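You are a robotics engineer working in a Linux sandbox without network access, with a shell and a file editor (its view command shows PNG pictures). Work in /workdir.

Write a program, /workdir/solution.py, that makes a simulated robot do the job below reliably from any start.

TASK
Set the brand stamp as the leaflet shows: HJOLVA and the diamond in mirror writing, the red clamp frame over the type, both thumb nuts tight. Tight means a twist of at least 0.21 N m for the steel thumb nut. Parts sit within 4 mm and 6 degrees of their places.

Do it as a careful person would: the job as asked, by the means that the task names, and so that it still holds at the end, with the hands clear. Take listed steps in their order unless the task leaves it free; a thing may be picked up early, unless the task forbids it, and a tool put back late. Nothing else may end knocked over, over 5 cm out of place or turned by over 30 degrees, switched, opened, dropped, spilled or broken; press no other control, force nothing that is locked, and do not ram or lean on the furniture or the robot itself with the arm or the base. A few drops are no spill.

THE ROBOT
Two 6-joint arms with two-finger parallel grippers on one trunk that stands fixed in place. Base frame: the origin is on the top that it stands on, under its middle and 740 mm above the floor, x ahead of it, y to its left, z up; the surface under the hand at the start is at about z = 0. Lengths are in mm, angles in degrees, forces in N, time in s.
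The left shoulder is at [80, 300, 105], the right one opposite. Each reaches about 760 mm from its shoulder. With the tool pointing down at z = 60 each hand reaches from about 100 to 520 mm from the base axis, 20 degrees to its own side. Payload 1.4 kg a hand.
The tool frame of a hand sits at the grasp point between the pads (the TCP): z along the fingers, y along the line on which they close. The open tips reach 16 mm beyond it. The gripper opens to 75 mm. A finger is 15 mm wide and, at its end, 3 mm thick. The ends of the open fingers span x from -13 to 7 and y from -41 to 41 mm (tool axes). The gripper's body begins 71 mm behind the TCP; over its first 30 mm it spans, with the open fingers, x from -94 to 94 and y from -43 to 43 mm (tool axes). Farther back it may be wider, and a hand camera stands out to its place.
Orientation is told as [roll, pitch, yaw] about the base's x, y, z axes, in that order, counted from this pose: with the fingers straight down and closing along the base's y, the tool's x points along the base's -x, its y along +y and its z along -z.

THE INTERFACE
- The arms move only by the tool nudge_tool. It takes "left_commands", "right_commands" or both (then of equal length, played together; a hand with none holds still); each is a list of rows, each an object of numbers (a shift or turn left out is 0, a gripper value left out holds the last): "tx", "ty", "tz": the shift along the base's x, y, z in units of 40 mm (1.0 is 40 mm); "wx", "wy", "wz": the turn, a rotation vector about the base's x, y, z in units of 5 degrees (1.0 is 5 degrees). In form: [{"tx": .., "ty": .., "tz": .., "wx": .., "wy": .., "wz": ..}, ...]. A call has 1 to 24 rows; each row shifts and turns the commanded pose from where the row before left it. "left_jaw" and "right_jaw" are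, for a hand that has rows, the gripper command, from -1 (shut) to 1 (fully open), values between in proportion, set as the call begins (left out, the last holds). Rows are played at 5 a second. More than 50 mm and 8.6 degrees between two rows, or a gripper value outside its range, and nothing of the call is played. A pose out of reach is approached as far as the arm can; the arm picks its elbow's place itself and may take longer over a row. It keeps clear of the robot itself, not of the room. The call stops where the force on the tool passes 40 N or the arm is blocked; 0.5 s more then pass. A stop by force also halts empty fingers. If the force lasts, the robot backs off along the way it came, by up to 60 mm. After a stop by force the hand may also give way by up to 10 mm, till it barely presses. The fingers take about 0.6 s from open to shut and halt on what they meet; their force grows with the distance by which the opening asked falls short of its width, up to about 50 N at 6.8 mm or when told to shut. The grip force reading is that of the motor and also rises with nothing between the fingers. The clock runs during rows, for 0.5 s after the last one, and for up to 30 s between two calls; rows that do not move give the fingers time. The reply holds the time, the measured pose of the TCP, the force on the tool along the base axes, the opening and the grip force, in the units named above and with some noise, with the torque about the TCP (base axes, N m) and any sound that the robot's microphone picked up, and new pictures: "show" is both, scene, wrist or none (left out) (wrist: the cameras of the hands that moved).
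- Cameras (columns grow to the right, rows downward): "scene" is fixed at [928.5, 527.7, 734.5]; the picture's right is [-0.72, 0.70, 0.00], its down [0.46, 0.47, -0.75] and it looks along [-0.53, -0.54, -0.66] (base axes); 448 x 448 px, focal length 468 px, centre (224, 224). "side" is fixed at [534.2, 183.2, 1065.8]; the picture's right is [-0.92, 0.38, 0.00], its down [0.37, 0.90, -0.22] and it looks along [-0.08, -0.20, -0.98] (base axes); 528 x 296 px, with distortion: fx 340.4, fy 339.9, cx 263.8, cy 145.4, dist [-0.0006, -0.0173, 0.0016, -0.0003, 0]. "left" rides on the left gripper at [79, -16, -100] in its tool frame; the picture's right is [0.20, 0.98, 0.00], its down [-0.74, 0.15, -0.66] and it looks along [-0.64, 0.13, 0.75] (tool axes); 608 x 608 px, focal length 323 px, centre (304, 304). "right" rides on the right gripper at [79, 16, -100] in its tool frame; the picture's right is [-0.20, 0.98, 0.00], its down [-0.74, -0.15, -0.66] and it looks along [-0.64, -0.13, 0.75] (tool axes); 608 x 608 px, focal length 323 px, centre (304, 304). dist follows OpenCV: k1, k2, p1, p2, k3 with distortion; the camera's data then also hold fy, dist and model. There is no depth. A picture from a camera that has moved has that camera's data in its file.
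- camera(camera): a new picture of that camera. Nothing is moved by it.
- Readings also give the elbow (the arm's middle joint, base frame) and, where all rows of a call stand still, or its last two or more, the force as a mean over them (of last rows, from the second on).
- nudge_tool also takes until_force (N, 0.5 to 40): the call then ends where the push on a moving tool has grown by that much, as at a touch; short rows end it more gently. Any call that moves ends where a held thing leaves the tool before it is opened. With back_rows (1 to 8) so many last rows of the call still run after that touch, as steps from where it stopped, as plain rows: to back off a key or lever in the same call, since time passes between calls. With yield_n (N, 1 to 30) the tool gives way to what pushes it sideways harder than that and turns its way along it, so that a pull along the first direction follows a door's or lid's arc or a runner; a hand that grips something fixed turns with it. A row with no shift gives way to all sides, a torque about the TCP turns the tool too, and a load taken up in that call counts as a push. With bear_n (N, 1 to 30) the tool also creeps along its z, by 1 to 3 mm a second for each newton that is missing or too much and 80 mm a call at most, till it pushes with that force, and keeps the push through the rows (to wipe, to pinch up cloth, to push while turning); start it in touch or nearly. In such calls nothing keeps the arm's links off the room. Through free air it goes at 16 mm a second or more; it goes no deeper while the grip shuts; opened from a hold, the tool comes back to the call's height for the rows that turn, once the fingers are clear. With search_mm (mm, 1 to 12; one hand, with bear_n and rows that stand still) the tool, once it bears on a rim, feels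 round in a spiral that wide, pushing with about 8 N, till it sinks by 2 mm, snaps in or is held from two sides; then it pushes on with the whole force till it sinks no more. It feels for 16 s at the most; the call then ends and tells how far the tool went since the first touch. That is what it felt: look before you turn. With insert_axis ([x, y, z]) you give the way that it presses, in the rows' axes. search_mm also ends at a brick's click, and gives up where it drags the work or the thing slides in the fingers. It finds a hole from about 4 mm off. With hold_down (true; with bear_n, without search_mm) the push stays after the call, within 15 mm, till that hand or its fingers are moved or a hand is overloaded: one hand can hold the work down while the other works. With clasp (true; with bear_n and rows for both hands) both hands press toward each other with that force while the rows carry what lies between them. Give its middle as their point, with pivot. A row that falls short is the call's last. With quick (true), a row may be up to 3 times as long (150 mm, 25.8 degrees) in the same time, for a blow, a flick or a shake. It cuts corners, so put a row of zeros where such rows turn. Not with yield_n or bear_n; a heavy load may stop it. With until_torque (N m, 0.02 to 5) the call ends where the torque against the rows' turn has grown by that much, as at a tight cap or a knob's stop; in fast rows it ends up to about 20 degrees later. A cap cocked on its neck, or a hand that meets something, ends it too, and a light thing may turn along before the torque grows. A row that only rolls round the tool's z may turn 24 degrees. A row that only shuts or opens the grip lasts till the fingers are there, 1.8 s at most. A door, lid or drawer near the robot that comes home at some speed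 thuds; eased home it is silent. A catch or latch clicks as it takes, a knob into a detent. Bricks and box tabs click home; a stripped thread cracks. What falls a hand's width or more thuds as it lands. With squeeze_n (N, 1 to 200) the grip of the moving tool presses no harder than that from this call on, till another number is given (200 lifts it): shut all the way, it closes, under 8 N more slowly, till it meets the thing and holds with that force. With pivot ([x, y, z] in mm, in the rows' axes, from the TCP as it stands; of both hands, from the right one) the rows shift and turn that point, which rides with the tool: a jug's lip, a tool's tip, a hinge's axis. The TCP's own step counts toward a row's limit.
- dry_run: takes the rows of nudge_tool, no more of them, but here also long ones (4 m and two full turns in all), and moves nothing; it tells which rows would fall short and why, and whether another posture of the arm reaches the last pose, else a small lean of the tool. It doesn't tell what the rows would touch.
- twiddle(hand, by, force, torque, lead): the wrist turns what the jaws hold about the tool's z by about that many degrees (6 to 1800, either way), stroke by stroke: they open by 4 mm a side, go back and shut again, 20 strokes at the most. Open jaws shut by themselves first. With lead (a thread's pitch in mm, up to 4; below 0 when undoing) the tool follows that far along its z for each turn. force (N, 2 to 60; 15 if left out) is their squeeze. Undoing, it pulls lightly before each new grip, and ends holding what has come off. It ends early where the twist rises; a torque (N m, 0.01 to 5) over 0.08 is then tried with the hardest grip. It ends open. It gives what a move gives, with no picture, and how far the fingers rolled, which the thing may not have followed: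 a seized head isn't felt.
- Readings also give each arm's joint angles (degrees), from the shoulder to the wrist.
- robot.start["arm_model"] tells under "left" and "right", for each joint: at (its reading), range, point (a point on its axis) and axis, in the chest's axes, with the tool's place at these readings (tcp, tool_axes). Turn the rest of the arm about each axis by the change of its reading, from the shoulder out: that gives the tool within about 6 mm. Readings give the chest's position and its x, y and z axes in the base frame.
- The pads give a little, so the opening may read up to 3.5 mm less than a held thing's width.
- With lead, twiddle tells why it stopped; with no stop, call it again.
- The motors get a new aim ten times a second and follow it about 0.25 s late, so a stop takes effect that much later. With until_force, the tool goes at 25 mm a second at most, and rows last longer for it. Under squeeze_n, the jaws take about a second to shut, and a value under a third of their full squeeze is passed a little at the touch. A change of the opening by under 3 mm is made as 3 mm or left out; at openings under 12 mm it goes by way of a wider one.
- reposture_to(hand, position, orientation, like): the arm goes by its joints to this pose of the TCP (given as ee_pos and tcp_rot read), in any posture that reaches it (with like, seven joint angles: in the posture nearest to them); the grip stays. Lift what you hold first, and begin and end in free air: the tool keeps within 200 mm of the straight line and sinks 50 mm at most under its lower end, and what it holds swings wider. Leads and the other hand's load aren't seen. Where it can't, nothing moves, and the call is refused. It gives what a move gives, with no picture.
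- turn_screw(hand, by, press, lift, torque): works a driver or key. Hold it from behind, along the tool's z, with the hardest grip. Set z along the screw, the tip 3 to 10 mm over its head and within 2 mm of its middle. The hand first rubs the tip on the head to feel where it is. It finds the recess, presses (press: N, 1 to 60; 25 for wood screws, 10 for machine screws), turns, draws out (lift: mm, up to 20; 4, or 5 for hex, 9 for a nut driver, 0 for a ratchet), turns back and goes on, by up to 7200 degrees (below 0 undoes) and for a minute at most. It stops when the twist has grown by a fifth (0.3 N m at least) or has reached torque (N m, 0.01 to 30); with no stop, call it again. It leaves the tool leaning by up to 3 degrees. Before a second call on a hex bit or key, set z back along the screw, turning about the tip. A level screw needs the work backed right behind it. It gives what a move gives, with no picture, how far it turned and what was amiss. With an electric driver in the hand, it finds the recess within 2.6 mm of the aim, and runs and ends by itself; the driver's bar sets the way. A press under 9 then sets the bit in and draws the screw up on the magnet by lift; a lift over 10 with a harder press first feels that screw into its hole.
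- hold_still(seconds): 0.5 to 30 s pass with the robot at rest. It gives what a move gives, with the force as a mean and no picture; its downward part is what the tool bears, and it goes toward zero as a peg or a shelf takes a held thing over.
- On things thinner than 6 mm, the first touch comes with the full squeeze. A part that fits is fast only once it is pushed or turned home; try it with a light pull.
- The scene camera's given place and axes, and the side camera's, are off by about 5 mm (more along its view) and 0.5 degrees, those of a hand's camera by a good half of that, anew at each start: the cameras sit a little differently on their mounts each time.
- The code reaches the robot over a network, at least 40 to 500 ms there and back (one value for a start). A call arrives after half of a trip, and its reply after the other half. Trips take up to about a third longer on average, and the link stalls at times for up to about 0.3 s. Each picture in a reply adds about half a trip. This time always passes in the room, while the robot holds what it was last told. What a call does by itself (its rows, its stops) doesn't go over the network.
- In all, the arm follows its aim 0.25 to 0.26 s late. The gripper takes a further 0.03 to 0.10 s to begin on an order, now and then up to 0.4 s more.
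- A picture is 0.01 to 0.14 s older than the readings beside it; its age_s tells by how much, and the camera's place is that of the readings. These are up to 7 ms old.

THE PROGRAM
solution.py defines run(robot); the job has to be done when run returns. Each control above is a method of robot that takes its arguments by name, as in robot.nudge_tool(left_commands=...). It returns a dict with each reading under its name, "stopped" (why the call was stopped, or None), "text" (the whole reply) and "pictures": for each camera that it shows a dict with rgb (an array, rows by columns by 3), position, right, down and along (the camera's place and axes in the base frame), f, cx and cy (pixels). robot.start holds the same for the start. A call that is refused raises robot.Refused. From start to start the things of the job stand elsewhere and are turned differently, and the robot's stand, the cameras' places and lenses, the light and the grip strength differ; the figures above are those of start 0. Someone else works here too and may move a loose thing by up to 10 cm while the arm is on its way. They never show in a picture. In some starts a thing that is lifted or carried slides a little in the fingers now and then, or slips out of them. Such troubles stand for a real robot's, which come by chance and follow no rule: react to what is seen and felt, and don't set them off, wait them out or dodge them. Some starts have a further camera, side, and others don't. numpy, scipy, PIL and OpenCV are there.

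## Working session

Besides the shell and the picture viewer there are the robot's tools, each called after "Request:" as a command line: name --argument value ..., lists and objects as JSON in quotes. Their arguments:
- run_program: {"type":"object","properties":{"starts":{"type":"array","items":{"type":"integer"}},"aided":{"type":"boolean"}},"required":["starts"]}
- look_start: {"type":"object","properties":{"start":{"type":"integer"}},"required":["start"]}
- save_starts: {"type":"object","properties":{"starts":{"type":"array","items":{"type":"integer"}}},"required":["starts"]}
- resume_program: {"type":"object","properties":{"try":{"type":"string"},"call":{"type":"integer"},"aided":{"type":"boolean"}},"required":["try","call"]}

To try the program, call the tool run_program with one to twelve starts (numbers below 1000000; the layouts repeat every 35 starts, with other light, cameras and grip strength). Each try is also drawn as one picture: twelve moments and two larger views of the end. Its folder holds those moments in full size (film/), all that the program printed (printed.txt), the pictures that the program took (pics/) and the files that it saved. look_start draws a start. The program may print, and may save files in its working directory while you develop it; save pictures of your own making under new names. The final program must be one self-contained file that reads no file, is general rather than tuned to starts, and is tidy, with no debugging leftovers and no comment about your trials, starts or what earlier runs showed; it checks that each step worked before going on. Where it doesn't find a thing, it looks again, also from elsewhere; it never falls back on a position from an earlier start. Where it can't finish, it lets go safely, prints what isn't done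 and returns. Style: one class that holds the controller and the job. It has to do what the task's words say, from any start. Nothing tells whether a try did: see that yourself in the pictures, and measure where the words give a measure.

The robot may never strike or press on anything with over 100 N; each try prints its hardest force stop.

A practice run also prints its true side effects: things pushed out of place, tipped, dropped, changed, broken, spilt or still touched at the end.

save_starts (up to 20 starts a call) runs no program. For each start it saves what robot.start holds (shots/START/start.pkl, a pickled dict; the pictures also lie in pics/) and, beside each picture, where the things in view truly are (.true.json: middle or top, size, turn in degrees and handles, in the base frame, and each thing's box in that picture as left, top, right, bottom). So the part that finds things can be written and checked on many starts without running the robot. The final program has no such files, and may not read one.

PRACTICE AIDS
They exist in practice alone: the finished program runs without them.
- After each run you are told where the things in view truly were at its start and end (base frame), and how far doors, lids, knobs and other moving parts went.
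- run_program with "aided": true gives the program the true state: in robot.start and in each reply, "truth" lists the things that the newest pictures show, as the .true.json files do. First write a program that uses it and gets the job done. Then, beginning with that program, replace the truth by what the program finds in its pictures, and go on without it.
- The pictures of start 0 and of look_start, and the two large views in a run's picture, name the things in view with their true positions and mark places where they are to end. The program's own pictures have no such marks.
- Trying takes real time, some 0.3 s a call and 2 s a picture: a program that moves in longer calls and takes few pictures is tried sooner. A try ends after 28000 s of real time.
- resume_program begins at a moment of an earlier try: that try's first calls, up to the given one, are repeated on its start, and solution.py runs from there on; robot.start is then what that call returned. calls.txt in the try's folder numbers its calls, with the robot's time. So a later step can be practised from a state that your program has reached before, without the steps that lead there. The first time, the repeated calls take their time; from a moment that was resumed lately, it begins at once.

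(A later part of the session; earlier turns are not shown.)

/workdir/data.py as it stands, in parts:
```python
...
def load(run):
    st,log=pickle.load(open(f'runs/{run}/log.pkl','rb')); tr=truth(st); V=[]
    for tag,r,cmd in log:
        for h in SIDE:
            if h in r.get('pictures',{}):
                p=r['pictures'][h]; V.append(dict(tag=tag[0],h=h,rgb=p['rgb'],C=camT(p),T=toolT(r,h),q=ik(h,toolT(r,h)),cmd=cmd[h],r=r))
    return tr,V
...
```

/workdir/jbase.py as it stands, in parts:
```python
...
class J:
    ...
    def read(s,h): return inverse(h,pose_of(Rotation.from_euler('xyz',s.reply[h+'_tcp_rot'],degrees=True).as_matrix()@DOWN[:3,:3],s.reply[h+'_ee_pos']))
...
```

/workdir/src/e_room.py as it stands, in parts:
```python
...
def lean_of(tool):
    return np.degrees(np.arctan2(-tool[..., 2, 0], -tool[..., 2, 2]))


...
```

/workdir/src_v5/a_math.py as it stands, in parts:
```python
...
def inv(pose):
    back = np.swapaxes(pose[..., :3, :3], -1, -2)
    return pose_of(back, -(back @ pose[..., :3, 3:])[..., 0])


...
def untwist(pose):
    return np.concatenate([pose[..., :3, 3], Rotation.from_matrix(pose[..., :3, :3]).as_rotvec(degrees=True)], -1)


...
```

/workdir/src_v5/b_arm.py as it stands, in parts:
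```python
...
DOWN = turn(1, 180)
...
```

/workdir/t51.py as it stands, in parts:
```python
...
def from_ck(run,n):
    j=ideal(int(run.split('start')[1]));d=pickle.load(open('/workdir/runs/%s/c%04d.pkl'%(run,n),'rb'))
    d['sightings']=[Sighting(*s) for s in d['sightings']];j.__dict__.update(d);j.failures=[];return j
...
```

Request:
run_program --starts '[35,38,53,58,67,51,36,37,39,40,42,43]' --aided true

```text
start 35: the program ran to its end; ended at 1678 s after 852 calls; force stops 0; side effects: none; picture: runs/026_start35/film.png
truly, at the start (base frame, mm): stamp chase middle [644.0, -152.0, 20.0], turned -10.0 degrees; diamond type middle [263.0, -133.0, 18.0], turned 11.0 degrees; letter a type middle [594.0, 17.0, 18.0], turned -3.0 degrees; letter v type middle [550.0, 146.0, 18.0], turned -149.0 degrees; letter l type middle [37.0, -141.0, 18.0], turned -72.0 degrees; letter o type middle [656.0, 87.0, 18.0], turned -126.0 degrees; letter j type middle [403.0, -183.0, 18.0], turned 174.0 degrees; letter h type middle [367.0, -99.0, 18.0], turned -84.0 degrees; clamp frame middle [368.0, 87.0, 5.0], turned -1.0 degrees; steel thumb nut middle [474.0, -45.0, 6.0], turned -89.0 degrees; steel thumb nut middle [80.0, 0.0, 6.0], turned -148.0 degrees; leaflet middle [411.0, -351.0, 133.0], turned -177.0 degrees
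truly, at the end (base frame, mm): stamp chase middle [396.0, -113.0, 20.0], turned -14.0 degrees; diamond type middle [322.0, -94.0, 28.0], turned 166.0 degrees; letter a type middle [345.0, -100.0, 28.0], turned -14.0 degrees; letter v type middle [372.0, -107.0, 28.0], turned -14.0 degrees; letter l type middle [395.0, -113.0, 28.0], turned -14.0 degrees; letter o type middle [419.0, -118.0, 28.0], turned 166.0 degrees; letter j type middle [442.0, -124.0, 28.0], turned -14.0 degrees; letter h type middle [464.0, -130.0, 28.0], turned 166.0 degrees; clamp frame middle [395.0, -113.0, 23.0], turned -14.0 degrees; steel thumb nut middle [512.0, -142.0, 33.0], turned -100.0 degrees; steel thumb nut middle [279.0, -84.0, 33.0], turned 9.0 degrees; leaflet middle [411.0, -351.0, 133.0], turned -177.0 degrees; trial roll middle [-100.0, -390.0, 49.0], turned 140.0 degrees
Trying again: the right arm was stopped: stopped in row 5 (right hand): the held thing left the tool; the commanded pose is now the measured one.
Trying again: the right arm was stopped: stopped in row 2 (right hand): the held thing left the tool; the commanded pose is now the measured one.
Trying again: the right hand would come too close to the robot.
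The stamp is set.

start 38: the program ran to its end; ended at 1426 s after 744 calls; force stops 0; side effects: none; picture: runs/026_start38/film.png
truly, at the start (base frame, mm): stamp chase middle [659.0, 14.0, 20.0], turned 0.0 degrees; diamond type middle [438.0, -39.0, 18.0], turned -40.0 degrees; letter a type middle [359.0, -159.0, 18.0], turned 90.0 degrees; letter v type middle [565.0, -192.0, 18.0], turned 90.0 degrees; letter l type middle [189.0, -114.0, 18.0], turned -115.0 degrees; letter o type middle [522.0, -119.0, 18.0], turned -151.0 degrees; letter j type middle [152.0, -2.0, 18.0], turned 7.0 degrees; letter h type middle [477.0, -205.0, 18.0], turned 80.0 degrees; clamp frame middle [247.0, 93.0, 5.0], turned -170.0 degrees; steel thumb nut middle [474.0, 20.0, 6.0], turned 103.0 degrees; steel thumb nut middle [274.0, -27.0, 6.0], turned -165.0 degrees; leaflet middle [444.0, -352.0, 133.0], turned -177.0 degrees
truly, at the end (base frame, mm): stamp chase middle [384.0, 124.0, 20.0], turned -22.0 degrees; diamond type middle [314.0, 153.0, 28.0], turned -22.0 degrees; letter a type middle [336.0, 144.0, 28.0], turned -22.0 degrees; letter v type middle [361.0, 134.0, 28.0], turned -22.0 degrees; letter l type middle [383.0, 125.0, 28.0], turned -22.0 degrees; letter o type middle [407.0, 116.0, 28.0], turned -22.0 degrees; letter j type middle [429.0, 107.0, 28.0], turned -22.0 degrees; letter h type middle [450.0, 98.0, 28.0], turned 158.0 degrees; clamp frame middle [384.0, 125.0, 23.0], turned 158.0 degrees; steel thumb nut middle [273.0, 169.0, 33.0], turned 121.0 degrees; steel thumb nut middle [496.0, 79.0, 33.0], turned -132.0 degrees; leaflet middle [444.0, -352.0, 133.0], turned -177.0 degrees; trial roll middle [-100.0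, -390.0, 49.0], turned 140.0 degrees
The stamp is set.

start 53: the program ran to its end; ended at 1110 s after 527 calls; force stops 0; side effects: stp frame is still touched; picture: runs/026_start53/film.png
truly, at the start (base frame, mm): stamp chase middle [400.0, -69.0, 20.0], turned -177.0 degrees; diamond type middle [197.0, -14.0, 18.0], turned -97.0 degrees; letter a type middle [449.0, -167.0, 18.0], turned 19.0 degrees; letter v type middle [641.0, 20.0, 18.0], turned 111.0 degrees; letter l type middle [156.0, -72.0, 18.0], turned 61.0 degrees; letter o type middle [627.0, -172.0, 18.0], turned 38.0 degrees; letter j type middle [396.0, -224.0, 18.0], turned 73.0 degrees; letter h type middle [689.0, -93.0, 18.0], turned -18.0 degrees; clamp frame middle [348.0, 164.0, 5.0], turned -150.0 degrees; steel thumb nut middle [573.0, 103.0, 6.0], turned 3.0 degrees; steel thumb nut middle [350.0, -162.0, 6.0], turned 154.0 degrees; leaflet middle [396.0, -359.0, 133.0], turned 180.0 degrees
truly, at the end (base frame, mm): stamp chase middle [400.0, -69.0, 20.0], turned -177.0 degrees; diamond type middle [476.0, -66.0, 28.0], turned -177.0 degrees; letter a type middle [453.0, -67.0, 28.0], turned -177.0 degrees; letter v type middle [425.0, -68.0, 28.0], turned -178.0 degrees; letter l type middle [401.0, -69.0, 28.0], turned -178.0 degrees; letter o type middle [376.0, -70.0, 28.0], turned 2.0 degrees; letter j type middle [352.0, -72.0, 28.0], turned -178.0 degrees; letter h type middle [630.0, -149.0, 18.0], turned -41.0 degrees; clamp frame middle [501.0, -90.0, 133.0], turned 173.0 degrees; steel thumb nut middle [573.0, 103.0, 6.0], turned 3.0 degrees; steel thumb nut middle [350.0, -162.0, 6.0], turned 154.0 degrees; leaflet middle [396.0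, -359.0, 133.0], turned 180.0 degrees; trial roll middle [-100.0, -390.0, 49.0], turned 140.0 degrees
ying again: there is no room to put the frame down.
Trying again: there is no room to put the frame down.
Trying again: there is no room to put the frame down.
Trying again: there is no room to put the frame down.
Trying again: there is no room to put the frame down.
Trying again: there is no room to put the frame down.
Trying again: there is no room to put the frame down.
Trying again: there is no room to put the frame down.
Trying again: there is no room to put the frame down.
Trying again: there is no room to put the frame down.
Trying again: there is no room to put the frame down.
Trying again: there is no room to put the frame down.
Trying again: there is no room to put the frame down.
Giving up: the H has failed too often.
Trying again: there is no room to put the frame down.
Trying again: there is no room to put the frame down.
Trying again: there is no room to put the frame down.
Trying again: there is no room to put the frame down.
Trying again: there is no room to put the frame down.
Trying again: there is no room to put the frame down.
Trying again: there is no room to put the frame down.
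Trying again: there is no room to put the frame down.
Trying again: there is no room to put the frame down.
Trying again: there is no room to put the frame down.
Trying again: there is no room to put the frame down.
Trying again: there is no room to put the frame down.
Trying again: there is no room to put the frame down.
Trying again: there is no room to put the frame down.
Trying again: there is no room to put the frame down.
Trying again: there is no room to put the frame down.
Trying again: there is no room to put the frame down.
Trying again: there is no room to put the frame down.
Trying again: there is no room to put the frame down.
Trying again: there is no room to put the frame down.
Trying again: there is no room to put the frame down.
Trying again: there is no room to put the frame down.
Trying again: there is no room to put the frame down.
Trying again: there is no room to put the frame down.
Trying again: there is no room to put the frame down.
Trying again: there is no room to put the frame down.
Trying again: there is no room to put the frame down.
Trying again: there is no room to put the frame down.
Trying again: there is no room to put the frame down.
Trying again: there is no room to put the frame down.
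Giving up: the last step has failed too often.
Not done: the H is not set, the frame is not set, the nut 1 is not set, the nut 2 is not set.

start 58: the program ran to its end; ended at 1419 s after 644 calls; force stops 0; side effects: stp frame is still touched; picture: runs/026_start58/film.png
truly, at the start (base frame, mm): stamp chase middle [470.0, -158.0, 20.0], turned -167.0 degrees; diamond type middle [337.0, -55.0, 18.0], turned 22.0 degrees; letter a type middle [525.0, 104.0, 18.0], turned -49.0 degrees; letter v type middle [711.0, 42.0, 18.0], turned 129.0 degrees; letter l type middle [203.0, -61.0, 18.0], turned 75.0 degrees; letter o type middle [489.0, -44.0, 18.0], turned 166.0 degrees; letter j type middle [208.0, 64.0, 18.0], turned -48.0 degrees; letter h type middle [377.0, 122.0, 18.0], turned 38.0 degrees; clamp frame middle [447.0, 25.0, 5.0], turned -180.0 degrees; steel thumb nut middle [701.0, -141.0, 6.0], turned -57.0 degrees; steel thumb nut middle [244.0, -149.0, 6.0], turned 168.0 degrees; leaflet middle [454.0, -353.0, 133.0], turned -177.0 degrees
truly, at the end (base frame, mm): stamp chase middle [470.0, -158.0, 20.0], turned -167.0 degrees; diamond type middle [544.0, -141.0, 28.0], turned 13.0 degrees; letter a type middle [521.0, -146.0, 28.0], turned -167.0 degrees; letter v type middle [495.0, -152.0, 28.0], turned -167.0 degrees; letter l type middle [471.0, -158.0, 28.0], turned -167.0 degrees; letter o type middle [447.0, -163.0, 28.0], turned -167.0 degrees; letter j type middle [423.0, -169.0, 28.0], turned -167.0 degrees; letter h type middle [401.0, -174.0, 28.0], turned 13.0 degrees; clamp frame middle [525.0, -92.0, 163.0], turned 173.0 degrees; steel thumb nut middle [680.0, -182.0, 6.0], turned -8.0 degrees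; steel thumb nut middle [244.0, -149.0, 6.0], turned 168.0 degrees; leaflet middle [454.0, -353.0, 133.0], turned -177.0 degrees; trial roll middle [-100.0, -390.0, 49.0], turned 140.0 degrees
frame down.
Trying again: there is no room to put the frame down.
Trying again: there is no room to put the frame down.
Trying again: there is no room to put the frame down.
Trying again: there is no room to put the frame down.
Trying again: there is no room to put the frame down.
Trying again: there is no room to put the frame down.
Trying again: there is no room to put the frame down.
Trying again: there is no room to put the frame down.
Trying again: there is no room to put the frame down.
Trying again: there is no room to put the frame down.
Trying again: there is no room to put the frame down.
Trying again: there is no room to put the frame down.
Trying again: there is no room to put the frame down.
Giving up: the frame has failed too often.
Trying again: there is no room to put the frame down.
Trying again: there is no room to put the frame down.
Trying again: there is no room to put the frame down.
Trying again: there is no room to put the frame down.
Trying again: there is no room to put the frame down.
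Trying again: there is no room to put the frame down.
Trying again: there is no room to put the frame down.
Trying again: there is no room to put the frame down.
Trying again: there is no room to put the frame down.
Trying again: there is no room to put the frame down.
Trying again: there is no room to put the frame down.
Trying again: there is no room to put the frame down.
Trying again: there is no room to put the frame down.
Trying again: there is no room to put the frame down.
Trying again: there is no room to put the frame down.
Trying again: there is no room to put the frame down.
Trying again: there is no room to put the frame down.
Trying again: there is no room to put the frame down.
Trying again: there is no room to put the frame down.
Trying again: there is no room to put the frame down.
Trying again: there is no room to put the frame down.
Trying again: there is no room to put the frame down.
Trying again: there is no room to put the frame down.
Trying again: there is no room to put the frame down.
Trying again: there is no room to put the frame down.
Trying again: there is no room to put the frame down.
Trying again: there is no room to put the frame down.
Trying again: there is no room to put the frame down.
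Trying again: there is no room to put the frame down.
Trying again: there is no room to put the frame down.
Giving up: the last step has failed too often.
Not done: the frame is not set, the nut 1 is not set, the nut 2 is not set.

start 67: the program ran to its end; ended at 992 s after 432 calls; force stops 0; side effects: stp frame is still touched; picture: runs/026_start67/film.png
truly, at the start (base frame, mm): stamp chase middle [404.0, -84.0, 20.0], turned -169.0 degrees; diamond type middle [181.0, -223.0, 18.0], turned -41.0 degrees; letter a type middle [322.0, -198.0, 18.0], turned 38.0 degrees; letter v type middle [535.0, 208.0, 18.0], turned -173.0 degrees; letter l type middle [472.0, 147.0, 18.0], turned -37.0 degrees; letter o type middle [748.0, -2.0, 18.0], turned 2.0 degrees; letter j type middle [197.0, -144.0, 18.0], turned -103.0 degrees; letter h type middle [644.0, -176.0, 18.0], turned 122.0 degrees; clamp frame middle [452.0, 30.0, 5.0], turned 180.0 degrees; steel thumb nut middle [799.0, 131.0, 6.0], turned 37.0 degrees; steel thumb nut middle [222.0, 158.0, 6.0], turned -15.0 degrees; leaflet middle [455.0, -356.0, 133.0], turned -178.0 degrees
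truly, at the end (base frame, mm): stamp chase middle [404.0, -84.0, 20.0], turned -169.0 degrees; diamond type middle [479.0, -69.0, 28.0], turned 11.0 degrees; letter a type middle [456.0, -74.0, 28.0], turned -169.0 degrees; letter v type middle [429.0, -79.0, 28.0], turned -169.0 degrees; letter l type middle [405.0, -84.0, 28.0], turned -168.0 degrees; letter o type middle [652.0, -114.0, 18.0], turned 49.0 degrees; letter j type middle [197.0, -144.0, 18.0], turned -103.0 degrees; letter h type middle [644.0, -176.0, 18.0], turned 122.0 degrees; clamp frame middle [558.0, -61.0, 143.0], turned 115.0 degrees; steel thumb nut middle [799.0, 131.0, 6.0], turned 37.0 degrees; steel thumb nut middle [222.0, 158.0, 6.0], turned -15.0 degrees; leaflet middle [455.0, -356.0, 133.0], turned -178.0 degrees; trial roll middle [-100.0, -390.0, 49.0], turned 140.0 degrees
the frame down.
Trying again: there is no room to put the frame down.
Trying again: there is no room to put the frame down.
Trying again: there is no room to put the frame down.
Trying again: there is no room to put the frame down.
Trying again: there is no room to put the frame down.
Trying again: there is no room to put the frame down.
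Trying again: there is no room to put the frame down.
Trying again: there is no room to put the frame down.
Trying again: there is no room to put the frame down.
Trying again: there is no room to put the frame down.
Trying again: there is no room to put the frame down.
Trying again: there is no room to put the frame down.
Giving up: the O has failed too often.
Trying again: there is no room to put the frame down.
Trying again: there is no room to put the frame down.
Trying again: there is no room to put the frame down.
Trying again: there is no room to put the frame down.
Trying again: there is no room to put the frame down.
Trying again: there is no room to put the frame down.
Trying again: there is no room to put the frame down.
Trying again: there is no room to put the frame down.
Trying again: there is no room to put the frame down.
Trying again: there is no room to put the frame down.
Trying again: there is no room to put the frame down.
Trying again: there is no room to put the frame down.
Trying again: there is no room to put the frame down.
Trying again: there is no room to put the frame down.
Trying again: there is no room to put the frame down.
Trying again: there is no room to put the frame down.
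Trying again: there is no room to put the frame down.
Trying again: there is no room to put the frame down.
Trying again: there is no room to put the frame down.
Trying again: there is no room to put the frame down.
Trying again: there is no room to put the frame down.
Trying again: there is no room to put the frame down.
Trying again: there is no room to put the frame down.
Trying again: there is no room to put the frame down.
Trying again: there is no room to put the frame down.
Trying again: there is no room to put the frame down.
Trying again: there is no room to put the frame down.
Trying again: there is no room to put the frame down.
Trying again: there is no room to put the frame down.
Trying again: there is no room to put the frame down.
Giving up: the last step has failed too often.
Not done: the O is not set, the J is not set, the H is not set, the frame is not set, the nut 1 is not set, the nut 2 is not set.

start 51: the program ran to its end; ended at 1422 s after 674 calls; force stops 0; side effects: none; picture: runs/026_start51/film.png
truly, at the start (base frame, mm): stamp chase middle [370.0, 32.0, 20.0], turned 94.0 degrees; diamond type middle [476.0, -67.0, 18.0], turned 41.0 degrees; letter a type middle [471.0, 7.0, 18.0], turned 28.0 degrees; letter v type middle [332.0, 288.0, 18.0], turned -40.0 degrees; letter l type middle [489.0, 107.0, 18.0], turned -52.0 degrees; letter o type middle [127.0, 239.0, 18.0], turned -13.0 degrees; letter j type middle [340.0, -212.0, 18.0], turned 41.0 degrees; letter h type middle [422.0, 315.0, 18.0], turned -128.0 degrees; clamp frame middle [251.0, 63.0, 5.0], turned -87.0 degrees; steel thumb nut middle [161.0, 341.0, 6.0], turned -25.0 degrees; steel thumb nut middle [182.0, -78.0, 6.0], turned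 -22.0 degrees; leaflet middle [643.0, 61.0, 133.0], turned -92.0 degrees; trial roll middle [690.0, -500.0, 49.0], turned -130.0 degrees
truly, at the end (base frame, mm): stamp chase middle [370.0, 32.0, 20.0], turned 94.0 degrees; diamond type middle [376.0, -44.0, 28.0], turned 94.0 degrees; letter a type middle [374.0, -20.0, 28.0], turned 94.0 degrees; letter v type middle [372.0, 7.0, 28.0], turned 94.0 degrees; letter l type middle [370.0, 31.0, 28.0], turned 94.0 degrees; letter o type middle [368.0, 56.0, 28.0], turned 94.0 degrees; letter j type middle [367.0, 80.0, 28.0], turned 94.0 degrees; letter h type middle [365.0, 103.0, 28.0], turned 94.0 degrees; clamp frame middle [370.0, 32.0, 23.0], turned -86.0 degrees; steel thumb nut middle [361.0, 152.0, 33.0], turned -36.0 degrees; steel thumb nut middle [379.0, -88.0, 33.0], turned -109.0 degrees
The stamp is set.

start 36: the program ran to its end; ended at 1279 s after 643 calls; force stops 0; side effects: none; picture: runs/026_start36/film.png
truly, at the start (base frame, mm): stamp chase middle [382.0, 43.0, 20.0], turned -90.0 degrees; diamond type middle [333.0, -362.0, 18.0], turned -162.0 degrees; letter a type middle [447.0, -221.0, 18.0], turned 70.0 degrees; letter v type middle [373.0, 314.0, 18.0], turned -141.0 degrees; letter l type middle [193.0, -100.0, 18.0], turned 11.0 degrees; letter o type middle [266.0, 228.0, 18.0], turned 29.0 degrees; letter j type middle [478.0, -9.0, 18.0], turned 32.0 degrees; letter h type middle [422.0, 411.0, 18.0], turned -152.0 degrees; clamp frame middle [138.0, 94.0, 5.0], turned 3.0 degrees; steel thumb nut middle [395.0, 253.0, 6.0], turned 80.0 degrees; steel thumb nut middle [229.0, 13.0, 6.0], turned 83.0 degrees; trial roll middle [690.0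, -500.0, 49.0], turned -130.0 degrees; leaflet middle [657.0, 20.0, 133.0], turned -88.0 degrees
truly, at the end (base frame, mm): stamp chase middle [382.0, 43.0, 20.0], turned -90.0 degrees; diamond type middle [382.0, 119.0, 28.0], turned -90.0 degrees; letter a type middle [382.0, 96.0, 28.0], turned -90.0 degrees; letter v type middle [382.0, 68.0, 28.0], turned -90.0 degrees; letter l type middle [381.0, 44.0, 28.0], turned -90.0 degrees; letter o type middle [381.0, 19.0, 28.0], turned -90.0 degrees; letter j type middle [381.0, -5.0, 28.0], turned -90.0 degrees; letter h type middle [381.0, -27.0, 28.0], turned 90.0 degrees; clamp frame middle [381.0, 43.0, 23.0], turned 90.0 degrees; steel thumb nut middle [382.0, 163.0, 33.0], turned 69.0 degrees; steel thumb nut middle [382.0, -77.0, 33.0], turned 43.0 degrees
The stamp is set.

start 37: the program ran to its end; ended at 1416 s after 673 calls; force stops 0; side effects: none; picture: runs/026_start37/film.png
truly, at the start (base frame, mm): stamp chase middle [394.0, 69.0, 20.0], turned -104.0 degrees; diamond type middle [522.0, -272.0, 18.0], turned -174.0 degrees; letter a type middle [396.0, -156.0, 18.0], turned 30.0 degrees; letter v type middle [308.0, 320.0, 18.0], turned -150.0 degrees; letter l type middle [270.0, -275.0, 18.0], turned -60.0 degrees; letter o type middle [514.0, 51.0, 18.0], turned 23.0 degrees; letter j type middle [161.0, 38.0, 18.0], turned -109.0 degrees; letter h type middle [374.0, 277.0, 18.0], turned 160.0 degrees; clamp frame middle [270.0, 1.0, 5.0], turned 91.0 degrees; steel thumb nut middle [416.0, 389.0, 6.0], turned 24.0 degrees; steel thumb nut middle [340.0, -169.0, 6.0], turned -106.0 degrees; leaflet middle [649.0, 109.0, 133.0], turned -90.0 degrees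; trial roll middle [690.0, -500.0, 49.0], turned -130.0 degrees
truly, at the end (base frame, mm): stamp chase middle [394.0, 69.0, 20.0], turned -104.0 degrees; diamond type middle [412.0, 143.0, 28.0], turned -104.0 degrees; letter a type middle [406.0, 120.0, 28.0], turned -104.0 degrees; letter v type middle [399.0, 93.0, 28.0], turned -104.0 degrees; letter l type middle [394.0, 70.0, 28.0], turned -104.0 degrees; letter o type middle [387.0, 46.0, 28.0], turned 76.0 degrees; letter j type middle [381.0, 23.0, 28.0], turned -104.0 degrees; letter h type middle [376.0, 1.0, 28.0], turned 75.0 degrees; clamp frame middle [393.0, 68.0, 23.0], turned 76.0 degrees; steel thumb nut middle [423.0, 185.0, 33.0], turned -12.0 degrees; steel thumb nut middle [364.0, -47.0, 33.0], turned -103.0 degrees; leaflet middle [649.0, 109.0, 133.0], turned -90.0 degrees
Trying again: the right arm was stopped: stopped in row 12 (right hand): the held thing left the tool; the commanded pose is now the measured one.
The stamp is set.

start 39: the program ran to its end; ended at 1401 s after 706 calls; force stops 0; side effects: none; picture: runs/026_start39/film.png
truly, at the start (base frame, mm): stamp chase middle [323.0, 69.0, 20.0], turned -96.0 degrees; diamond type middle [480.0, -113.0, 18.0], turned -116.0 degrees; letter a type middle [131.0, -28.0, 18.0], turned 92.0 degrees; letter v type middle [450.0, 219.0, 18.0], turned 147.0 degrees; letter l type middle [257.0, -133.0, 18.0], turned 89.0 degrees; letter o type middle [344.0, 479.0, 18.0], turned -51.0 degrees; letter j type middle [447.0, -4.0, 18.0], turned 53.0 degrees; letter h type middle [160.0, 365.0, 18.0], turned -56.0 degrees; clamp frame middle [215.0, 100.0, 5.0], turned -90.0 degrees; steel thumb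 nut middle [427.0, 149.0, 6.0], turned -117.0 degrees; steel thumb nut middle [333.0, -118.0, 6.0], turned -60.0 degrees; leaflet middle [591.0, 145.0, 133.0], turned -89.0 degrees; trial roll middle [640.0, -450.0, 49.0], turned -130.0 degrees
truly, at the end (base frame, mm): stamp chase middle [323.0, 69.0, 20.0], turned -96.0 degrees; diamond type middle [331.0, 144.0, 28.0], turned -96.0 degrees; letter a type middle [329.0, 121.0, 28.0], turned -96.0 degrees; letter v type middle [326.0, 94.0, 28.0], turned -96.0 degrees; letter l type middle [323.0, 70.0, 28.0], turned -96.0 degrees; letter o type middle [320.0, 45.0, 28.0], turned -96.0 degrees; letter j type middle [318.0, 21.0, 28.0], turned -96.0 degrees; letter h type middle [315.0, -1.0, 28.0], turned 84.0 degrees; clamp frame middle [323.0, 68.0, 23.0], turned -96.0 degrees; steel thumb nut middle [336.0, 188.0, 33.0], turned -114.0 degrees; steel thumb nut middle [310.0, -51.0, 33.0], turned -62.0 degrees; leaflet middle [591.0, 145.0, 133.0], turned -89.0 degrees; trial roll middle [640.0, -450.0, 49.0], turned -130.0 degrees
The stamp is set.

start 40: the program ran to its end; ended at 1450 s after 754 calls; force stops 0; side effects: none; picture: runs/026_start40/film.png
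truly, at the start (base frame, mm): stamp chase middle [397.0, 107.0, 20.0], turned -94.0 degrees; diamond type middle [315.0, -132.0, 18.0], turned 168.0 degrees; letter a type middle [450.0, -196.0, 18.0], turned 150.0 degrees; letter v type middle [355.0, 469.0, 18.0], turned 71.0 degrees; letter l type middle [425.0, -137.0, 18.0], turned -71.0 degrees; letter o type middle [436.0, 357.0, 18.0], turned 73.0 degrees; letter j type middle [233.0, -108.0, 18.0], turned 64.0 degrees; letter h type middle [480.0, 292.0, 18.0], turned -14.0 degrees; clamp frame middle [212.0, 207.0, 5.0], turned 116.0 degrees; steel thumb nut middle [238.0, 404.0, 6.0], turned -88.0 degrees; steel thumb nut middle [304.0, -33.0, 6.0], turned 86.0 degrees; trial roll middle [690.0, -400.0, 49.0], turned -130.0 degrees
truly, at the end (base frame, mm): stamp chase middle [397.0, 107.0, 20.0], turned -94.0 degrees; diamond type middle [402.0, 183.0, 28.0], turned 86.0 degrees; letter a type middle [400.0, 159.0, 28.0], turned -94.0 degrees; letter v type middle [399.0, 132.0, 28.0], turned -94.0 degrees; letter l type middle [397.0, 108.0, 28.0], turned -94.0 degrees; letter o type middle [395.0, 83.0, 28.0], turned 86.0 degrees; letter j type middle [394.0, 59.0, 28.0], turned -94.0 degrees; letter h type middle [392.0, 36.0, 28.0], turned 86.0 degrees; clamp frame middle [397.0, 108.0, 23.0], turned -94.0 degrees; steel thumb nut middle [405.0, 226.0, 33.0], turned -44.0 degrees; steel thumb nut middle [389.0, -13.0, 33.0], turned 86.0 degrees; leaflet middle [639.0, 169.0, 133.0], turned -93.0 degrees
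Trying again: the left arm was stopped: stopped in row 12 (left hand): the held thing left the tool; the commanded pose is now the measured one.
Trying again: the left arm was stopped: stopped in row 9 (left hand): the held thing left the tool; the commanded pose is now the measured one.
The stamp is set.

start 42: the program ran to its end; ended at 1358 s after 712 calls; force stops 0; side effects: none; picture: runs/026_start42/film.png
truly, at the start (base frame, mm): stamp chase middle [401.0, 241.0, 20.0], turned -92.0 degrees; diamond type middle [184.0, 120.0, 18.0], turned 176.0 degrees; letter a type middle [165.0, -92.0, 18.0], turned -175.0 degrees; letter v type middle [156.0, 412.0, 18.0], turned -150.0 degrees; letter l type middle [238.0, -41.0, 18.0], turned 81.0 degrees; letter o type middle [403.0, 502.0, 18.0], turned 108.0 degrees; letter j type middle [399.0, -111.0, 18.0], turned 102.0 degrees; letter h type middle [459.0, 495.0, 18.0], turned 151.0 degrees; clamp frame middle [292.0, 221.0, 5.0], turned -87.0 degrees; steel thumb nut middle [310.0, 416.0, 6.0], turned 151.0 degrees; steel thumb nut middle [222.0, 243.0, 6.0], turned -174.0 degrees; trial roll middle [690.0, -350.0, 49.0], turned -130.0 degrees
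truly, at the end (base frame, mm): stamp chase middle [401.0, 241.0, 20.0], turned -92.0 degrees; diamond type middle [404.0, 317.0, 28.0], turned 88.0 degrees; letter a type middle [403.0, 294.0, 28.0], turned -92.0 degrees; letter v type middle [402.0, 266.0, 28.0], turned -92.0 degrees; letter l type middle [400.0, 242.0, 28.0], turned -92.0 degrees; letter o type middle [399.0, 217.0, 28.0], turned -92.0 degrees; letter j type middle [398.0, 193.0, 28.0], turned -92.0 degrees; letter h type middle [398.0, 171.0, 28.0], turned 88.0 degrees; clamp frame middle [401.0, 241.0, 23.0], turned 88.0 degrees; steel thumb nut middle [406.0, 361.0, 33.0], turned 129.0 degrees; steel thumb nut middle [395.0, 121.0, 33.0], turned 84.0 degrees; leaflet middle [571.0, 191.0, 133.0], turned -86.0 degrees
Trying again: the nut 2 does not sit in the fingers as it should.
The stamp is set.

start 43: the program ran to its end; ended at 1211 s after 585 calls; force stops 0; side effects: none; picture: runs/026_start43/film.png
truly, at the start (base frame, mm): stamp chase middle [170.0, 29.0, 20.0], turned -110.0 degrees; diamond type middle [311.0, -224.0, 18.0], turned 126.0 degrees; letter a type middle [498.0, -282.0, 18.0], turned 153.0 degrees; letter v type middle [279.0, 365.0, 18.0], turned -102.0 degrees; letter l type middle [400.0, -141.0, 18.0], turned 47.0 degrees; letter o type middle [168.0, 391.0, 18.0], turned -48.0 degrees; letter j type middle [373.0, -218.0, 18.0], turned 118.0 degrees; letter h type middle [341.0, 220.0, 18.0], turned 59.0 degrees; clamp frame middle [362.0, 42.0, 5.0], turned -72.0 degrees; steel thumb nut middle [371.0, 362.0, 6.0], turned -112.0 degrees; steel thumb nut middle [180.0, -241.0, 6.0], turned 77.0 degrees; leaflet middle [638.0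, 96.0, 133.0], turned -85.0 degrees; trial roll middle [690.0, -500.0, 49.0], turned -130.0 degrees
truly, at the end (base frame, mm): stamp chase middle [171.0, 29.0, 20.0], turned -110.0 degrees; diamond type middle [196.0, 101.0, 28.0], turned -110.0 degrees; letter a type middle [188.0, 79.0, 28.0], turned -110.0 degrees; letter v type middle [179.0, 53.0, 28.0], turned -110.0 degrees; letter l type middle [171.0, 31.0, 28.0], turned -110.0 degrees; letter o type middle [163.0, 7.0, 28.0], turned -110.0 degrees; letter j type middle [154.0, -16.0, 28.0], turned -110.0 degrees; letter h type middle [147.0, -37.0, 28.0], turned -110.0 degrees; clamp frame middle [170.0, 30.0, 23.0], turned -110.0 degrees; steel thumb nut middle [211.0, 143.0, 33.0], turned 169.0 degrees; steel thumb nut middle [130.0, -84.0, 33.0], turned 45.0 degrees; leaflet middle [638.0, 96.0, 133.0], turned -85.0 degrees
The stamp is set.
```

```bash
cd /workdir && for r in 026_start53 026_start58 026_start67; do echo == $r; grep -n -m1 "no room" runs/$r/log.txt; n=$(grep -n -m1 "no room" runs/$r/log.txt | cut -d: -f1); sed -n "$((n-45)),$((n+2))p" runs/$r/log.txt | grep -v "  saw" | cut -c1-170; done; cat t51.py; cat jlib.py
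```

```text
== 026_start53
342: 645 TROUBLE there is no room to put the frame down
 545 look left
 549 look left
 552   pre [-0.3  0.  -0.3  0.2 -0.1 -0.4]
 554   shut 53.5
 557 RELAY frame [370.  60.   0.   0.   0.   0.] 0
 564 look left
 564   in hand [ 0.5 -0.  -0.5  2.5 -0.5 -0.6] q 1.00 n 98 ray 0.0
 574 CHECKPOINT 326 H
 574 PLAN frame 29.0 left [-115.8    0.    17.8    0.   -45.     0. ] 0.0 75.0 True
 581 look left
 581   no frame q 0.67 n 208 [1.  0.8]
 585 look left
 593 look left
 593 TROUBLE the frame was not seen under the hand
 593 CHECKPOINT 336 H
 596 PLAN frame 34.0 left [-115.8    0.    17.8    0.   -45.     0. ] 0.0 75.0 True
 604 look left
 604   no frame q 0.65 n 208 [1.  0.8]
 608 look left
 611   pre [ 0.3  0.9  0.2 -0.4  0.2  0.1]
 613   shut 53.5
 616 RAKE H left [654.8  15.8  23.6   5.1  12.3 -44.8] [577. -62.] 32
 623 look left
 623   in hand [ 0.7 -0.2 -0.  -0.5 -0.   0.3] q 1.00 n 27 ray 0.1
 629   rake [749.  -76.7  -0.8   5.   12.  -44.7]
 634   rake [ 685.3 -135.4  -13.3    6.6   12.4  -41.9]
 645 look left
 645   in hand [ 0.9  0.1 -0.  -0.2 -0.  -0.3] q 1.00 n 34 ray 0.1
 645 CHECKPOINT 359 H
 645 TROUBLE there is no room to put the frame down
 645 CHECKPOINT 359 H
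 653 TROUBLE there is no room to put the frame down
== 026_start58
430: 927 TROUBLE there is no room to put the frame down
 800   rake [ 763.1 -141.6   12.2    9.8   -6.5  125.1]
 804   rake [ 712.3 -178.2    7.8    9.9   -6.4  125.4]
 814 look left
 814 CHECKPOINT 420 nut 2
 814 RAKE nut 2 left [686.4 -37.8   4.9   5.2  -3.  119.9] [629.3 -70.8] 48
 820 look left
 826   rake [ 758.7 -154.8    8.6    3.6   -3.2  120.1]
 830   rake [ 706.3 -186.8    4.4    3.7   -2.9  120.5]
 841 look left
 841 CHECKPOINT 432 nut 2
 841 RAKE nut 2 left [694.1 -43.1   4.9   5.   -3.2 114.9] [634.3 -71. ] 48
 849 look left
 854   rake [ 754.  -165.1    2.3    4.3   -3.3  115.2]
 858   rake [ 696.2 -191.1   -7.2    4.7   -3.5  115.3]
 869 look left
 869 CHECKPOINT 444 nut 2
 869 RAKE nut 2 left [695.2 -44.4   4.9   5.   -3.2 114.9] [635.3 -72.3] 49
 878 look left
 883   rake [ 754.4 -164.1   -3.5    4.9   -3.5  115.3]
 887   rake [ 696.1 -192.    -8.2    4.8   -3.5  115.3]
 898 look left
 898 CHECKPOINT 456 nut 2
 898 RAKE nut 2 left [693.5 -46.5   4.9   5.   -3.2 114.9] [633.7 -74.3] 49
 907 look left
 907   no nut 2 q 1.00 n 16 [1. 1.]
 912   rake [ 754.4 -167.4    1.2    4.1   -3.4  115.2]
 916   rake [ 694.  -194.1  -11.1    5.4   -3.2  115.3]
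 927 look left
 927   in hand [ 0.3 -0.   0.1  0.4 -0.2  0. ] q 1.00 n 25 ray -0.0
 927 CHECKPOINT 468 nut 2
 927 CHECKPOINT 468 frame
 927 TROUBLE there is no room to put the frame down
 927 CHECKPOINT 468 frame
 936 TROUBLE there is no room to put the frame down
== 026_start67
237: 498 TROUBLE there is no room to put the frame down
 378 FIT L
 384 look right
 384   in hand [-0.   0.8 -2.6  0.7 -0.3 -0.4] q 0.98 n 46 ray 0.9
 384   chase [ 0.4 -0.6  0.9] -0.14 154
 392   hover [ 4.5 -3.1 24.1 -5.9 -0.2  0.1] x 4.2
 397   wall [ 8.6  0.5 11.5 -5.7 -0.9  0.2]
 401   down [ 7.3  0.3  7.6 -0.  -1.  -0.2]
 404   packed [-2.8  0.5  8.7  0.2 -0.  -0.4] x -1.3
 410 look right
 410   chase [ 0.  -0.7  1.1] -0.23 174
 410   seat L [ 0.   0.2 -1.1 -0.1 -0.   0.2] q 0.98 n 61 ray 0.8
 410 CHECKPOINT 221 O
 410 PLAN frame 32.2 left [-92.8   0.   17.8   0.  -45.    0. ] 0.0 75.0 True
 424 look left
 424   no frame q 0.72 n 211 [1.  0.9]
 428 look left
 437 look left
 437   no chase q 1.00 n 23 [0.  0.9]
 437 TROUBLE the frame was not seen under the hand
 437 CHECKPOINT 233 O
 440 PLAN frame 33.2 left [-129.8    0.    17.8    0.   -45.     0. ] 0.0 75.0 True
 449 look left
 453 look left
 460   pre [-0.1 -0.4  1.  -0.  -0.  -0. ]
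 462   shut 53.7
 465 RAKE O left [710.4 108.8   4.9   2.    4.7 -45. ] [585.9 -15.7] 40
 473 look left
 479   rake [808.   15.5  -2.1   2.4   4.6 -44.7]
 488   rake [687.7 -93.4 -20.4   3.    6.1 -42.9]
 498 look left
 498   no nut 1 q 0.90 n 51 [1.  0.5]
 498 CHECKPOINT 260 O
 498 TROUBLE there is no room to put the frame down
 498 CHECKPOINT 260 O
 507 TROUBLE there is no room to put the frame down
# ideal-world continuation from a checkpoint
import sys,glob;A=sys.argv[1:];sys.argv=['x']
exec(open('/workdir/t41.py').read())
def from_ck(run,n):
    j=ideal(int(run.split('start')[1]));d=pickle.load(open('/workdir/runs/%s/c%04d.pkl'%(run,n),'rb'))
    d['sightings']=[Sighting(*s) for s in d['sightings']];j.__dict__.update(d);j.failures=[];return j
if A:
    j=from_ck(A[0],int(A[1]));t0=time.time()
    j.best_quality=lambda n:1
    Ideal.first={}
    try: j.set_stamp()
    except Exception: traceback.print_exc()
    print(show(j),'%.0fs'%(time.time()-t0))
exec(open('/workdir/lib.py').read())
exec(compile(open('/workdir/src/f_job.py').read(),'f_job','exec'))
class _R: start={}
def job_at(run,t,say=False):
    d,v=load_view(run,view_at(run,t));j=Typesetter(_R());j.view=v;j.calibration=d['cal'];j.seated=dict(d['seated']);j.held=d['held'];j.in_hand=d['in_hand'];j.leaflet=d['leaflet'];j.surveyed=True
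    for k,p in d['poses'].items(): j.spot[k]=len(j.spots);j.spots.append(np.array([p[0,3],p[1,3],yaw_of(p)]))
    j.say=(lambda *a:print(*a)) if say else (lambda *a:None);j.opening=lambda s:d['width'];j.tool=lambda s:d['tool'];j.d=d;j.best_quality=lambda n:1
    return j
```

```bash
cd /workdir && cat t41.py; diff <(sed -n '/def choose_spot/,/def fetch/p' src_v5/f_job.py) <(sed -n '/def choose_spot/,/def fetch/p' src/f_job.py); diff <(sed -n '/^def ways_down/,/^def above/p' src_v5/e_room.py) <(sed -n '/^def ways_down/,/^def above/p' src/e_room.py); sed -n '/def bring/,/def set_up_to/p' src_v5/f_job.py
```

```text
# ideal-world run of the whole planning logic
__name__='x';exec(open('/workdir/t26.py').read())
import traceback
class Ideal(Typesetter):
    def say(s,*a):
        if a[0].split()[0] in('PLAN','RELAY','RAKE','DRAG','TROUBLE','STROKE'): s.out.append(a)
    def checkpoint(s,n): pass
    def audit(s): pass
    def joints(s,side): return s.goal[side]
    def play(s,side,aims,opening=None,**k):
        s.aim[side]=aims[-1]
        if opening is not None: s.op[side]=max(opening,s.w)if opening==0 else opening
    def opening(s,side): return s.op[side]
    def settle(s,*a): pass
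    def look(s,side,e=None): return list(s.spot)+list(s.astray)
    def inspect(s,n): pass
    def search(s,n): pass
    def confirm_chase(s,side,p): return s.pose("chase")
    def survey(s,_): return True
    def restate_aim(s,side): pass
    def take_over(s,side): pass
    def take(s,side,name,grip,op):
        s.w=grip.width-.4
        try: return Typesetter.take(s,side,name,grip,op)
        finally: s.w=7.5
    def hover(s,side,goal,h,asides=((0,0),)): return Typesetter.hover(s,side,goal,h,asides)
    def chase_near(s,p): return s.pose('chase')
    def check_seat(s,*a): pass
    def press_home(s,*a): pass
    def tighten(s,n): s.choose_stroke(n);s.tight.add(n);return True
def ideal(s):
    j=world(s);del j.tool,j.opening;j.__class__=Ideal;j.out=[];j.op=dict.fromkeys(SIDE,14);j.w=7.5;j.aim=dict(j.goal);j.trail={k:np.zeros(6) for k in SIDE}
    j.robot._r.dry_run=lambda **k:dict(text='');return j
def show(j):
    o=[]
    for a in j.out:
        if a[0]=='PLAN': o.append('%s%s:%s(%s)'%(a[1][0],a[1][-1]*(a[1] in NUTS),a[3][0],a[2]))
        elif a[0]=='RELAY': o[-1]+='>'
        elif a[0]=='STROKE': o.append('[%s%d %d]'%(a[3][0][0],a[3][1],a[3][2]-a[3][3]))
        else: o.append('\n   '+' '.join(map(str,a)))
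    return ' '.join(o)
if len(sys.argv)>1 and 't41' in sys.argv[0]:
  for s in eval(sys.argv[1]):
    j=ideal(s);t0=time.time()
    try: j.set_stamp()
    except Exception: traceback.print_exc()
    print(s,show(j),'%.0fs'%(time.time()-t0),flush=True)
56c56
<         if not -3.5 < wider < 2 + abs(grip.skew) / 3:
---
>         if not -3.5 < wider < 2 + (2 * FOOT - grip.width if name in WIDTH and self.regrip else abs(grip.skew) / 3):
100,101c100
<         if name in self.fallen:
<             self.fallen.remove(name)
---
>         if self.regrip:
    def bring(self, name):
        """One move of a part toward its place in the stamp. Returns whether it is there."""
        if name in self.seated:
            return True
        if self.held != name and not (self.put_right(name) and (name not in WIDTH or self.draw_part(name))):
            return False
        goal = self.fetch(name, self.fitting_effort)
        if goal is None:
            return False
        side, self.lane = self.working, []
        self.say("FIT", name)  #dbg
        if name in WIDTH:
            self.fit_type(side, name, goal)
        elif name in NUTS:
            self.fit_nut(side, name, goal)
        else:
            self.fit_frame(side, goal)
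        self.check_seat(side, name)
        return True

    # ------------------------------------------------------------ turning the nuts
    def choose_stroke(self, name):
        """The arm, its lean and the angles between which it can turn a nut farthest."""
        angles, options = np.arange(0, 720, 8), []
        for side in SIDE:
            for lean in LEANS[2:]:
                tools = [self.pose("chase") @ shift(self.stud[name], 0, z + 2) @ grip_pose(name, angles, lean) for z in (NUT_HOME, THREAD_START)]
                cost = sum(self.effort(side, t, RELEASE[name], self.room(side, [name])) for t in tools)
                cost[1:][~(np.abs(np.diff(self.joints_for(side, tools[0]), axis=0)).max(1) < 25)] = np.inf
                for count in range(4, 24):
                    sums = np.lib.stride_tricks.sliding_window_view(cost, count).mean(1)
                    i = sums.argmin()
                    options.append((sums[i] + (lean / 14) ** 2 + 300 / count, side, lean, angles[i + count - 1], angles[i]))
        cost, *choice = min(options)
        if np.isinf(cost):
            raise LookupError(f"the {name} cannot be turned from here")
        self.say("STROKE", name, "%.1f" % cost, choice)  #dbg
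        return choice

    def grip_nut(self, side, name, squeeze):
        self.wait(side, 4, opening=0, squeeze_n=squeeze)
        if abs(self.opening(side) - 27.3) > 2.5:
            raise RuntimeError(f"the fingers did not get hold of the {name}")

    def twist_on(self, side, point):
        """The torque with which an upright axis through a point resists a clockwise turn of the hand."""
        lever = (self.tool(side)[:3, 3] - point) / 1000
        return self.reply[side + "_ft_torque"][2] + np.cross(lever, self.reply[side + "_ft_force"])[2]

    def pull_tight(self, side, name, joints_at, angle):
        """Turns a nut on in steps so small that the twist cannot overshoot. Returns whether it has come tight."""
        self.glide(side, joints_at(angle - np.arange(2, 9, 2)))
        self.wait(side, 3)
        axis, turned, twist_now = self.pose(name)[:3, 3], 8, 0
        friction = self.twist_on(side, axis)
        self.grip_nut(side, name, 200)
        while turned < 60 and (turned < 25 or twist_now > .08):
            turned += max((TWIST - twist_now) / STIFFNESS[5], .6)
            self.glide(side, joints_at([angle - turned] * 2), force=[0, 0, -1])
            twist_now = self.twist_on(side, axis) - friction
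            self.say("  twist %.1f %.2f (%.2f)" % (turned, twist_now, friction))  #dbg
            if twist_now > TWIST:
                return True
        return False

    def tighten(self, name):
        """Runs a nut down stroke by stroke, with a light grip, and then pulls it tight."""
        side, lean, start, end = self.choose_stroke(name)
        angles, stud = np.linspace(start, end, int((start - end) / 7.9) + 1), self.stud[name]
        self.approach(side, self.pose(name) @ grip_pose(name, start, lean), 35, RELEASE[name])
        self.look(side)
        chase, resists = self.chase_near([stud, 0, NUT_HOME]), False

        def tool_at(angle):
            return chase @ shift(stud, 0, self.seated[name][2, 3] + 2) @ grip_pose(name, np.asarray(angle), lean)

        def joints_at(angle):
            return self.joints_for(side, tool_at(angle))

        self.line(side, above(tool_at(start), 14))
        self.settle(side, 1.2, 3)
        self.line(side, tool_at(start), 4)
        for count in range(int(3600 / (start - end)) + 4):
            if count % 4 == 3:
                self.restate_aim(side)
            self.settle(side, 1.5, 3)
            if resists:
                if self.pull_tight(side, name, joints_at, start):
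                    break
                resists = False
            else:
                self.grip_nut(side, name, 25)
                try:
                    self.glide(side, joints_at(angles[1:]), force=[0, 0, -2 if count < 2 else -1], until_torque=.16)
                    resists = self.twist_on(side, self.pose(name)[:3, 3]) > .2
                except RuntimeError as stop:
                    self.say("  STOP", stop)  #dbg
                    resists = True
                self.say("  stroke", count, self.reply[side + "_ft_torque"], untwist(inv(tool_at(end)) @ self.tool(side)))  #dbg
            reached = norm(joints_at(angles) - self.goal[side]).argmin()
            self.seated[name][2, 3] = max(self.seated[name][2, 3] - PITCH * (start - angles[reached]) / 360, NUT_HOME)
            self.wait(side, 1, opening=RELEASE[name])
            self.glide(side, joints_at(angles[reached::-1]))
        else:
            raise RuntimeError(f"the {name} does not come tight")
        self.let_go(side, RELEASE[name])
        run_down = self.seated[name][2, 3] < NUT_HOME + .8
        self.seated[name][2, 3] = NUT_HOME
        if not (self.seen_in_place(side, name)[0] or run_down):
            raise RuntimeError(f"the {name} has jammed above the frame")
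        self.tight.add(name)
        return True

    # ------------------------------------------------------------ the whole job
    def recover(self):
        """After a step has failed: frees the hand and lifts it, with its part if it still holds one."""
        side = self.working
        if side is None:
            return
        self.wait(side, 2)
        if self.held and self.opening(side) < 15:
            self.last_at[self.held], self.held = self.tool(side)[:2, 3], None
        if not self.held and self.tool(side)[2, 3] < 70:
            self.wait(side, 3, opening=min(self.opening(side) + 10, 75))
        self.rise(side)

    def persist(self, step, name=None):
        """Repeats a step until it reports success, by other ways where one has failed."""
        failed = False
        for _ in range(25):
            self.target = None
            self.checkpoint(name)  #dbg
            try:
                if failed:
                    self.recover()
                if step(name):
                    return
                failed = False
            except (RuntimeError, self.robot.Refused) as trouble:
                print(f"Trying again: {trouble}.")
                self.say("TROUBLE", trouble)  #dbg
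                self.failures += [self.target] if self.target else []
                failed = True
        raise LookupError(f"the {name or 'last step'} has failed too often")

    def clear_hands(self, _):
        if self.held:
            self.put_down()
        self.park()
        return True

    def assemble(self):
        for side in SIDE:
            self.first[side] = self.joints(side), np.array(self.reply[side + "_ee_pos"])
            self.take_over(side)
        self.persist(self.survey, "survey")
        self.persist(self.draw_chase, "chase")
        for name in WIDTH:
            self.persist(self.bring, name)
        for name in NUTS:
            self.persist(self.draw_part, name)
        self.persist(self.bring, "frame")
        self.search(NUTS)
        along = [(inv(self.pose("chase")) @ self.pose(name))[0, 3] for name in NUTS]
        self.stud = dict(zip(NUTS, (-STUD, STUD) if along[0] < along[1] else (STUD, -STUD)))
        for name in NUTS:
            self.persist(lambda nut: self.bring(nut) and self.tighten(nut), name)

    def set_stamp(self):
        for work in (self.assemble, lambda: self.persist(self.clear_hands)):
            try:
                work()
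            except (LookupError, RuntimeError, self.robot.Refused) as trouble:
                print(f"Giving up: {trouble}.")
        self.audit()  #dbg
        left = [f"the {name} is not set" for name in LOOSE[1:] if name not in self.seated]
        left += [f"the {name} is not tight" for name in NUTS if name in self.seated and name not in self.tight]
        print(f"Not done: {', '.join(left)}." if left else "The stamp is set.")


def run(robot):
    Typesetter(robot).set_stamp()
```

```bash
cd /workdir && export OMP_NUM_THREADS=1 OPENBLAS_NUM_THREADS=1 && sed -i 's/j.out=\[\];/j.out=[];j.hand_checked=True;/' t41.py && cat > t70.py <<'E'
import sys;sys.argv=['x']
exec(open('/workdir/t51.py').read())
for run,n in (('026_start53',359),('026_start58',468),('026_start67',260)):
    j=from_ck(run,n);print(run,untwist(inv(j.in_hand)@DOWN),lean_of(inv(j.in_hand)))
    import glob
    for f in sorted(glob.glob('runs/%s/v*.pkl'%run)):
        d=pickle.load(open(f,'rb'))
        if d['held']=='frame': print('  ',d['t'],untwist(inv(d['in_hand'])@DOWN))
E
python3 t70.py 2>&1 | tail -50
```

```text
Traceback (most recent call last):
  File "/workdir/t70.py", line 4, in <module>
    j=from_ck(run,n);print(run,untwist(inv(j.in_hand)@DOWN),lean_of(inv(j.in_hand)))
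  File "<string>", line 5, in from_ck
  File "<string>", line 32, in ideal
  File "<string>", line 7, in world
  File "<string>", line 7, in <genexpr>
FileNotFoundError: [Errno 2] No such file or directory: '/workdir/shots/53/pics/000_scene.true.json'
```

```bash
cd /workdir && export OMP_NUM_THREADS=1 OPENBLAS_NUM_THREADS=1 && sed -i "s/j=ideal(int(run.split('start')\[1\]))/j=ideal(int(run.split('start')[1])%35)/" t51.py && python3 t70.py 2>&1 | tail -50
```

```text
026_start53 [-117.3   -0.1   14.1    0.6  -55.4   -0.3] 55.44792468503968
026_start58 [139.8   0.1  17.   84.    0.5 159. ] 55.67600116991945
026_start67 [-147.1    0.    17.     0.   -51.     0. ] 51.00000000000001
```

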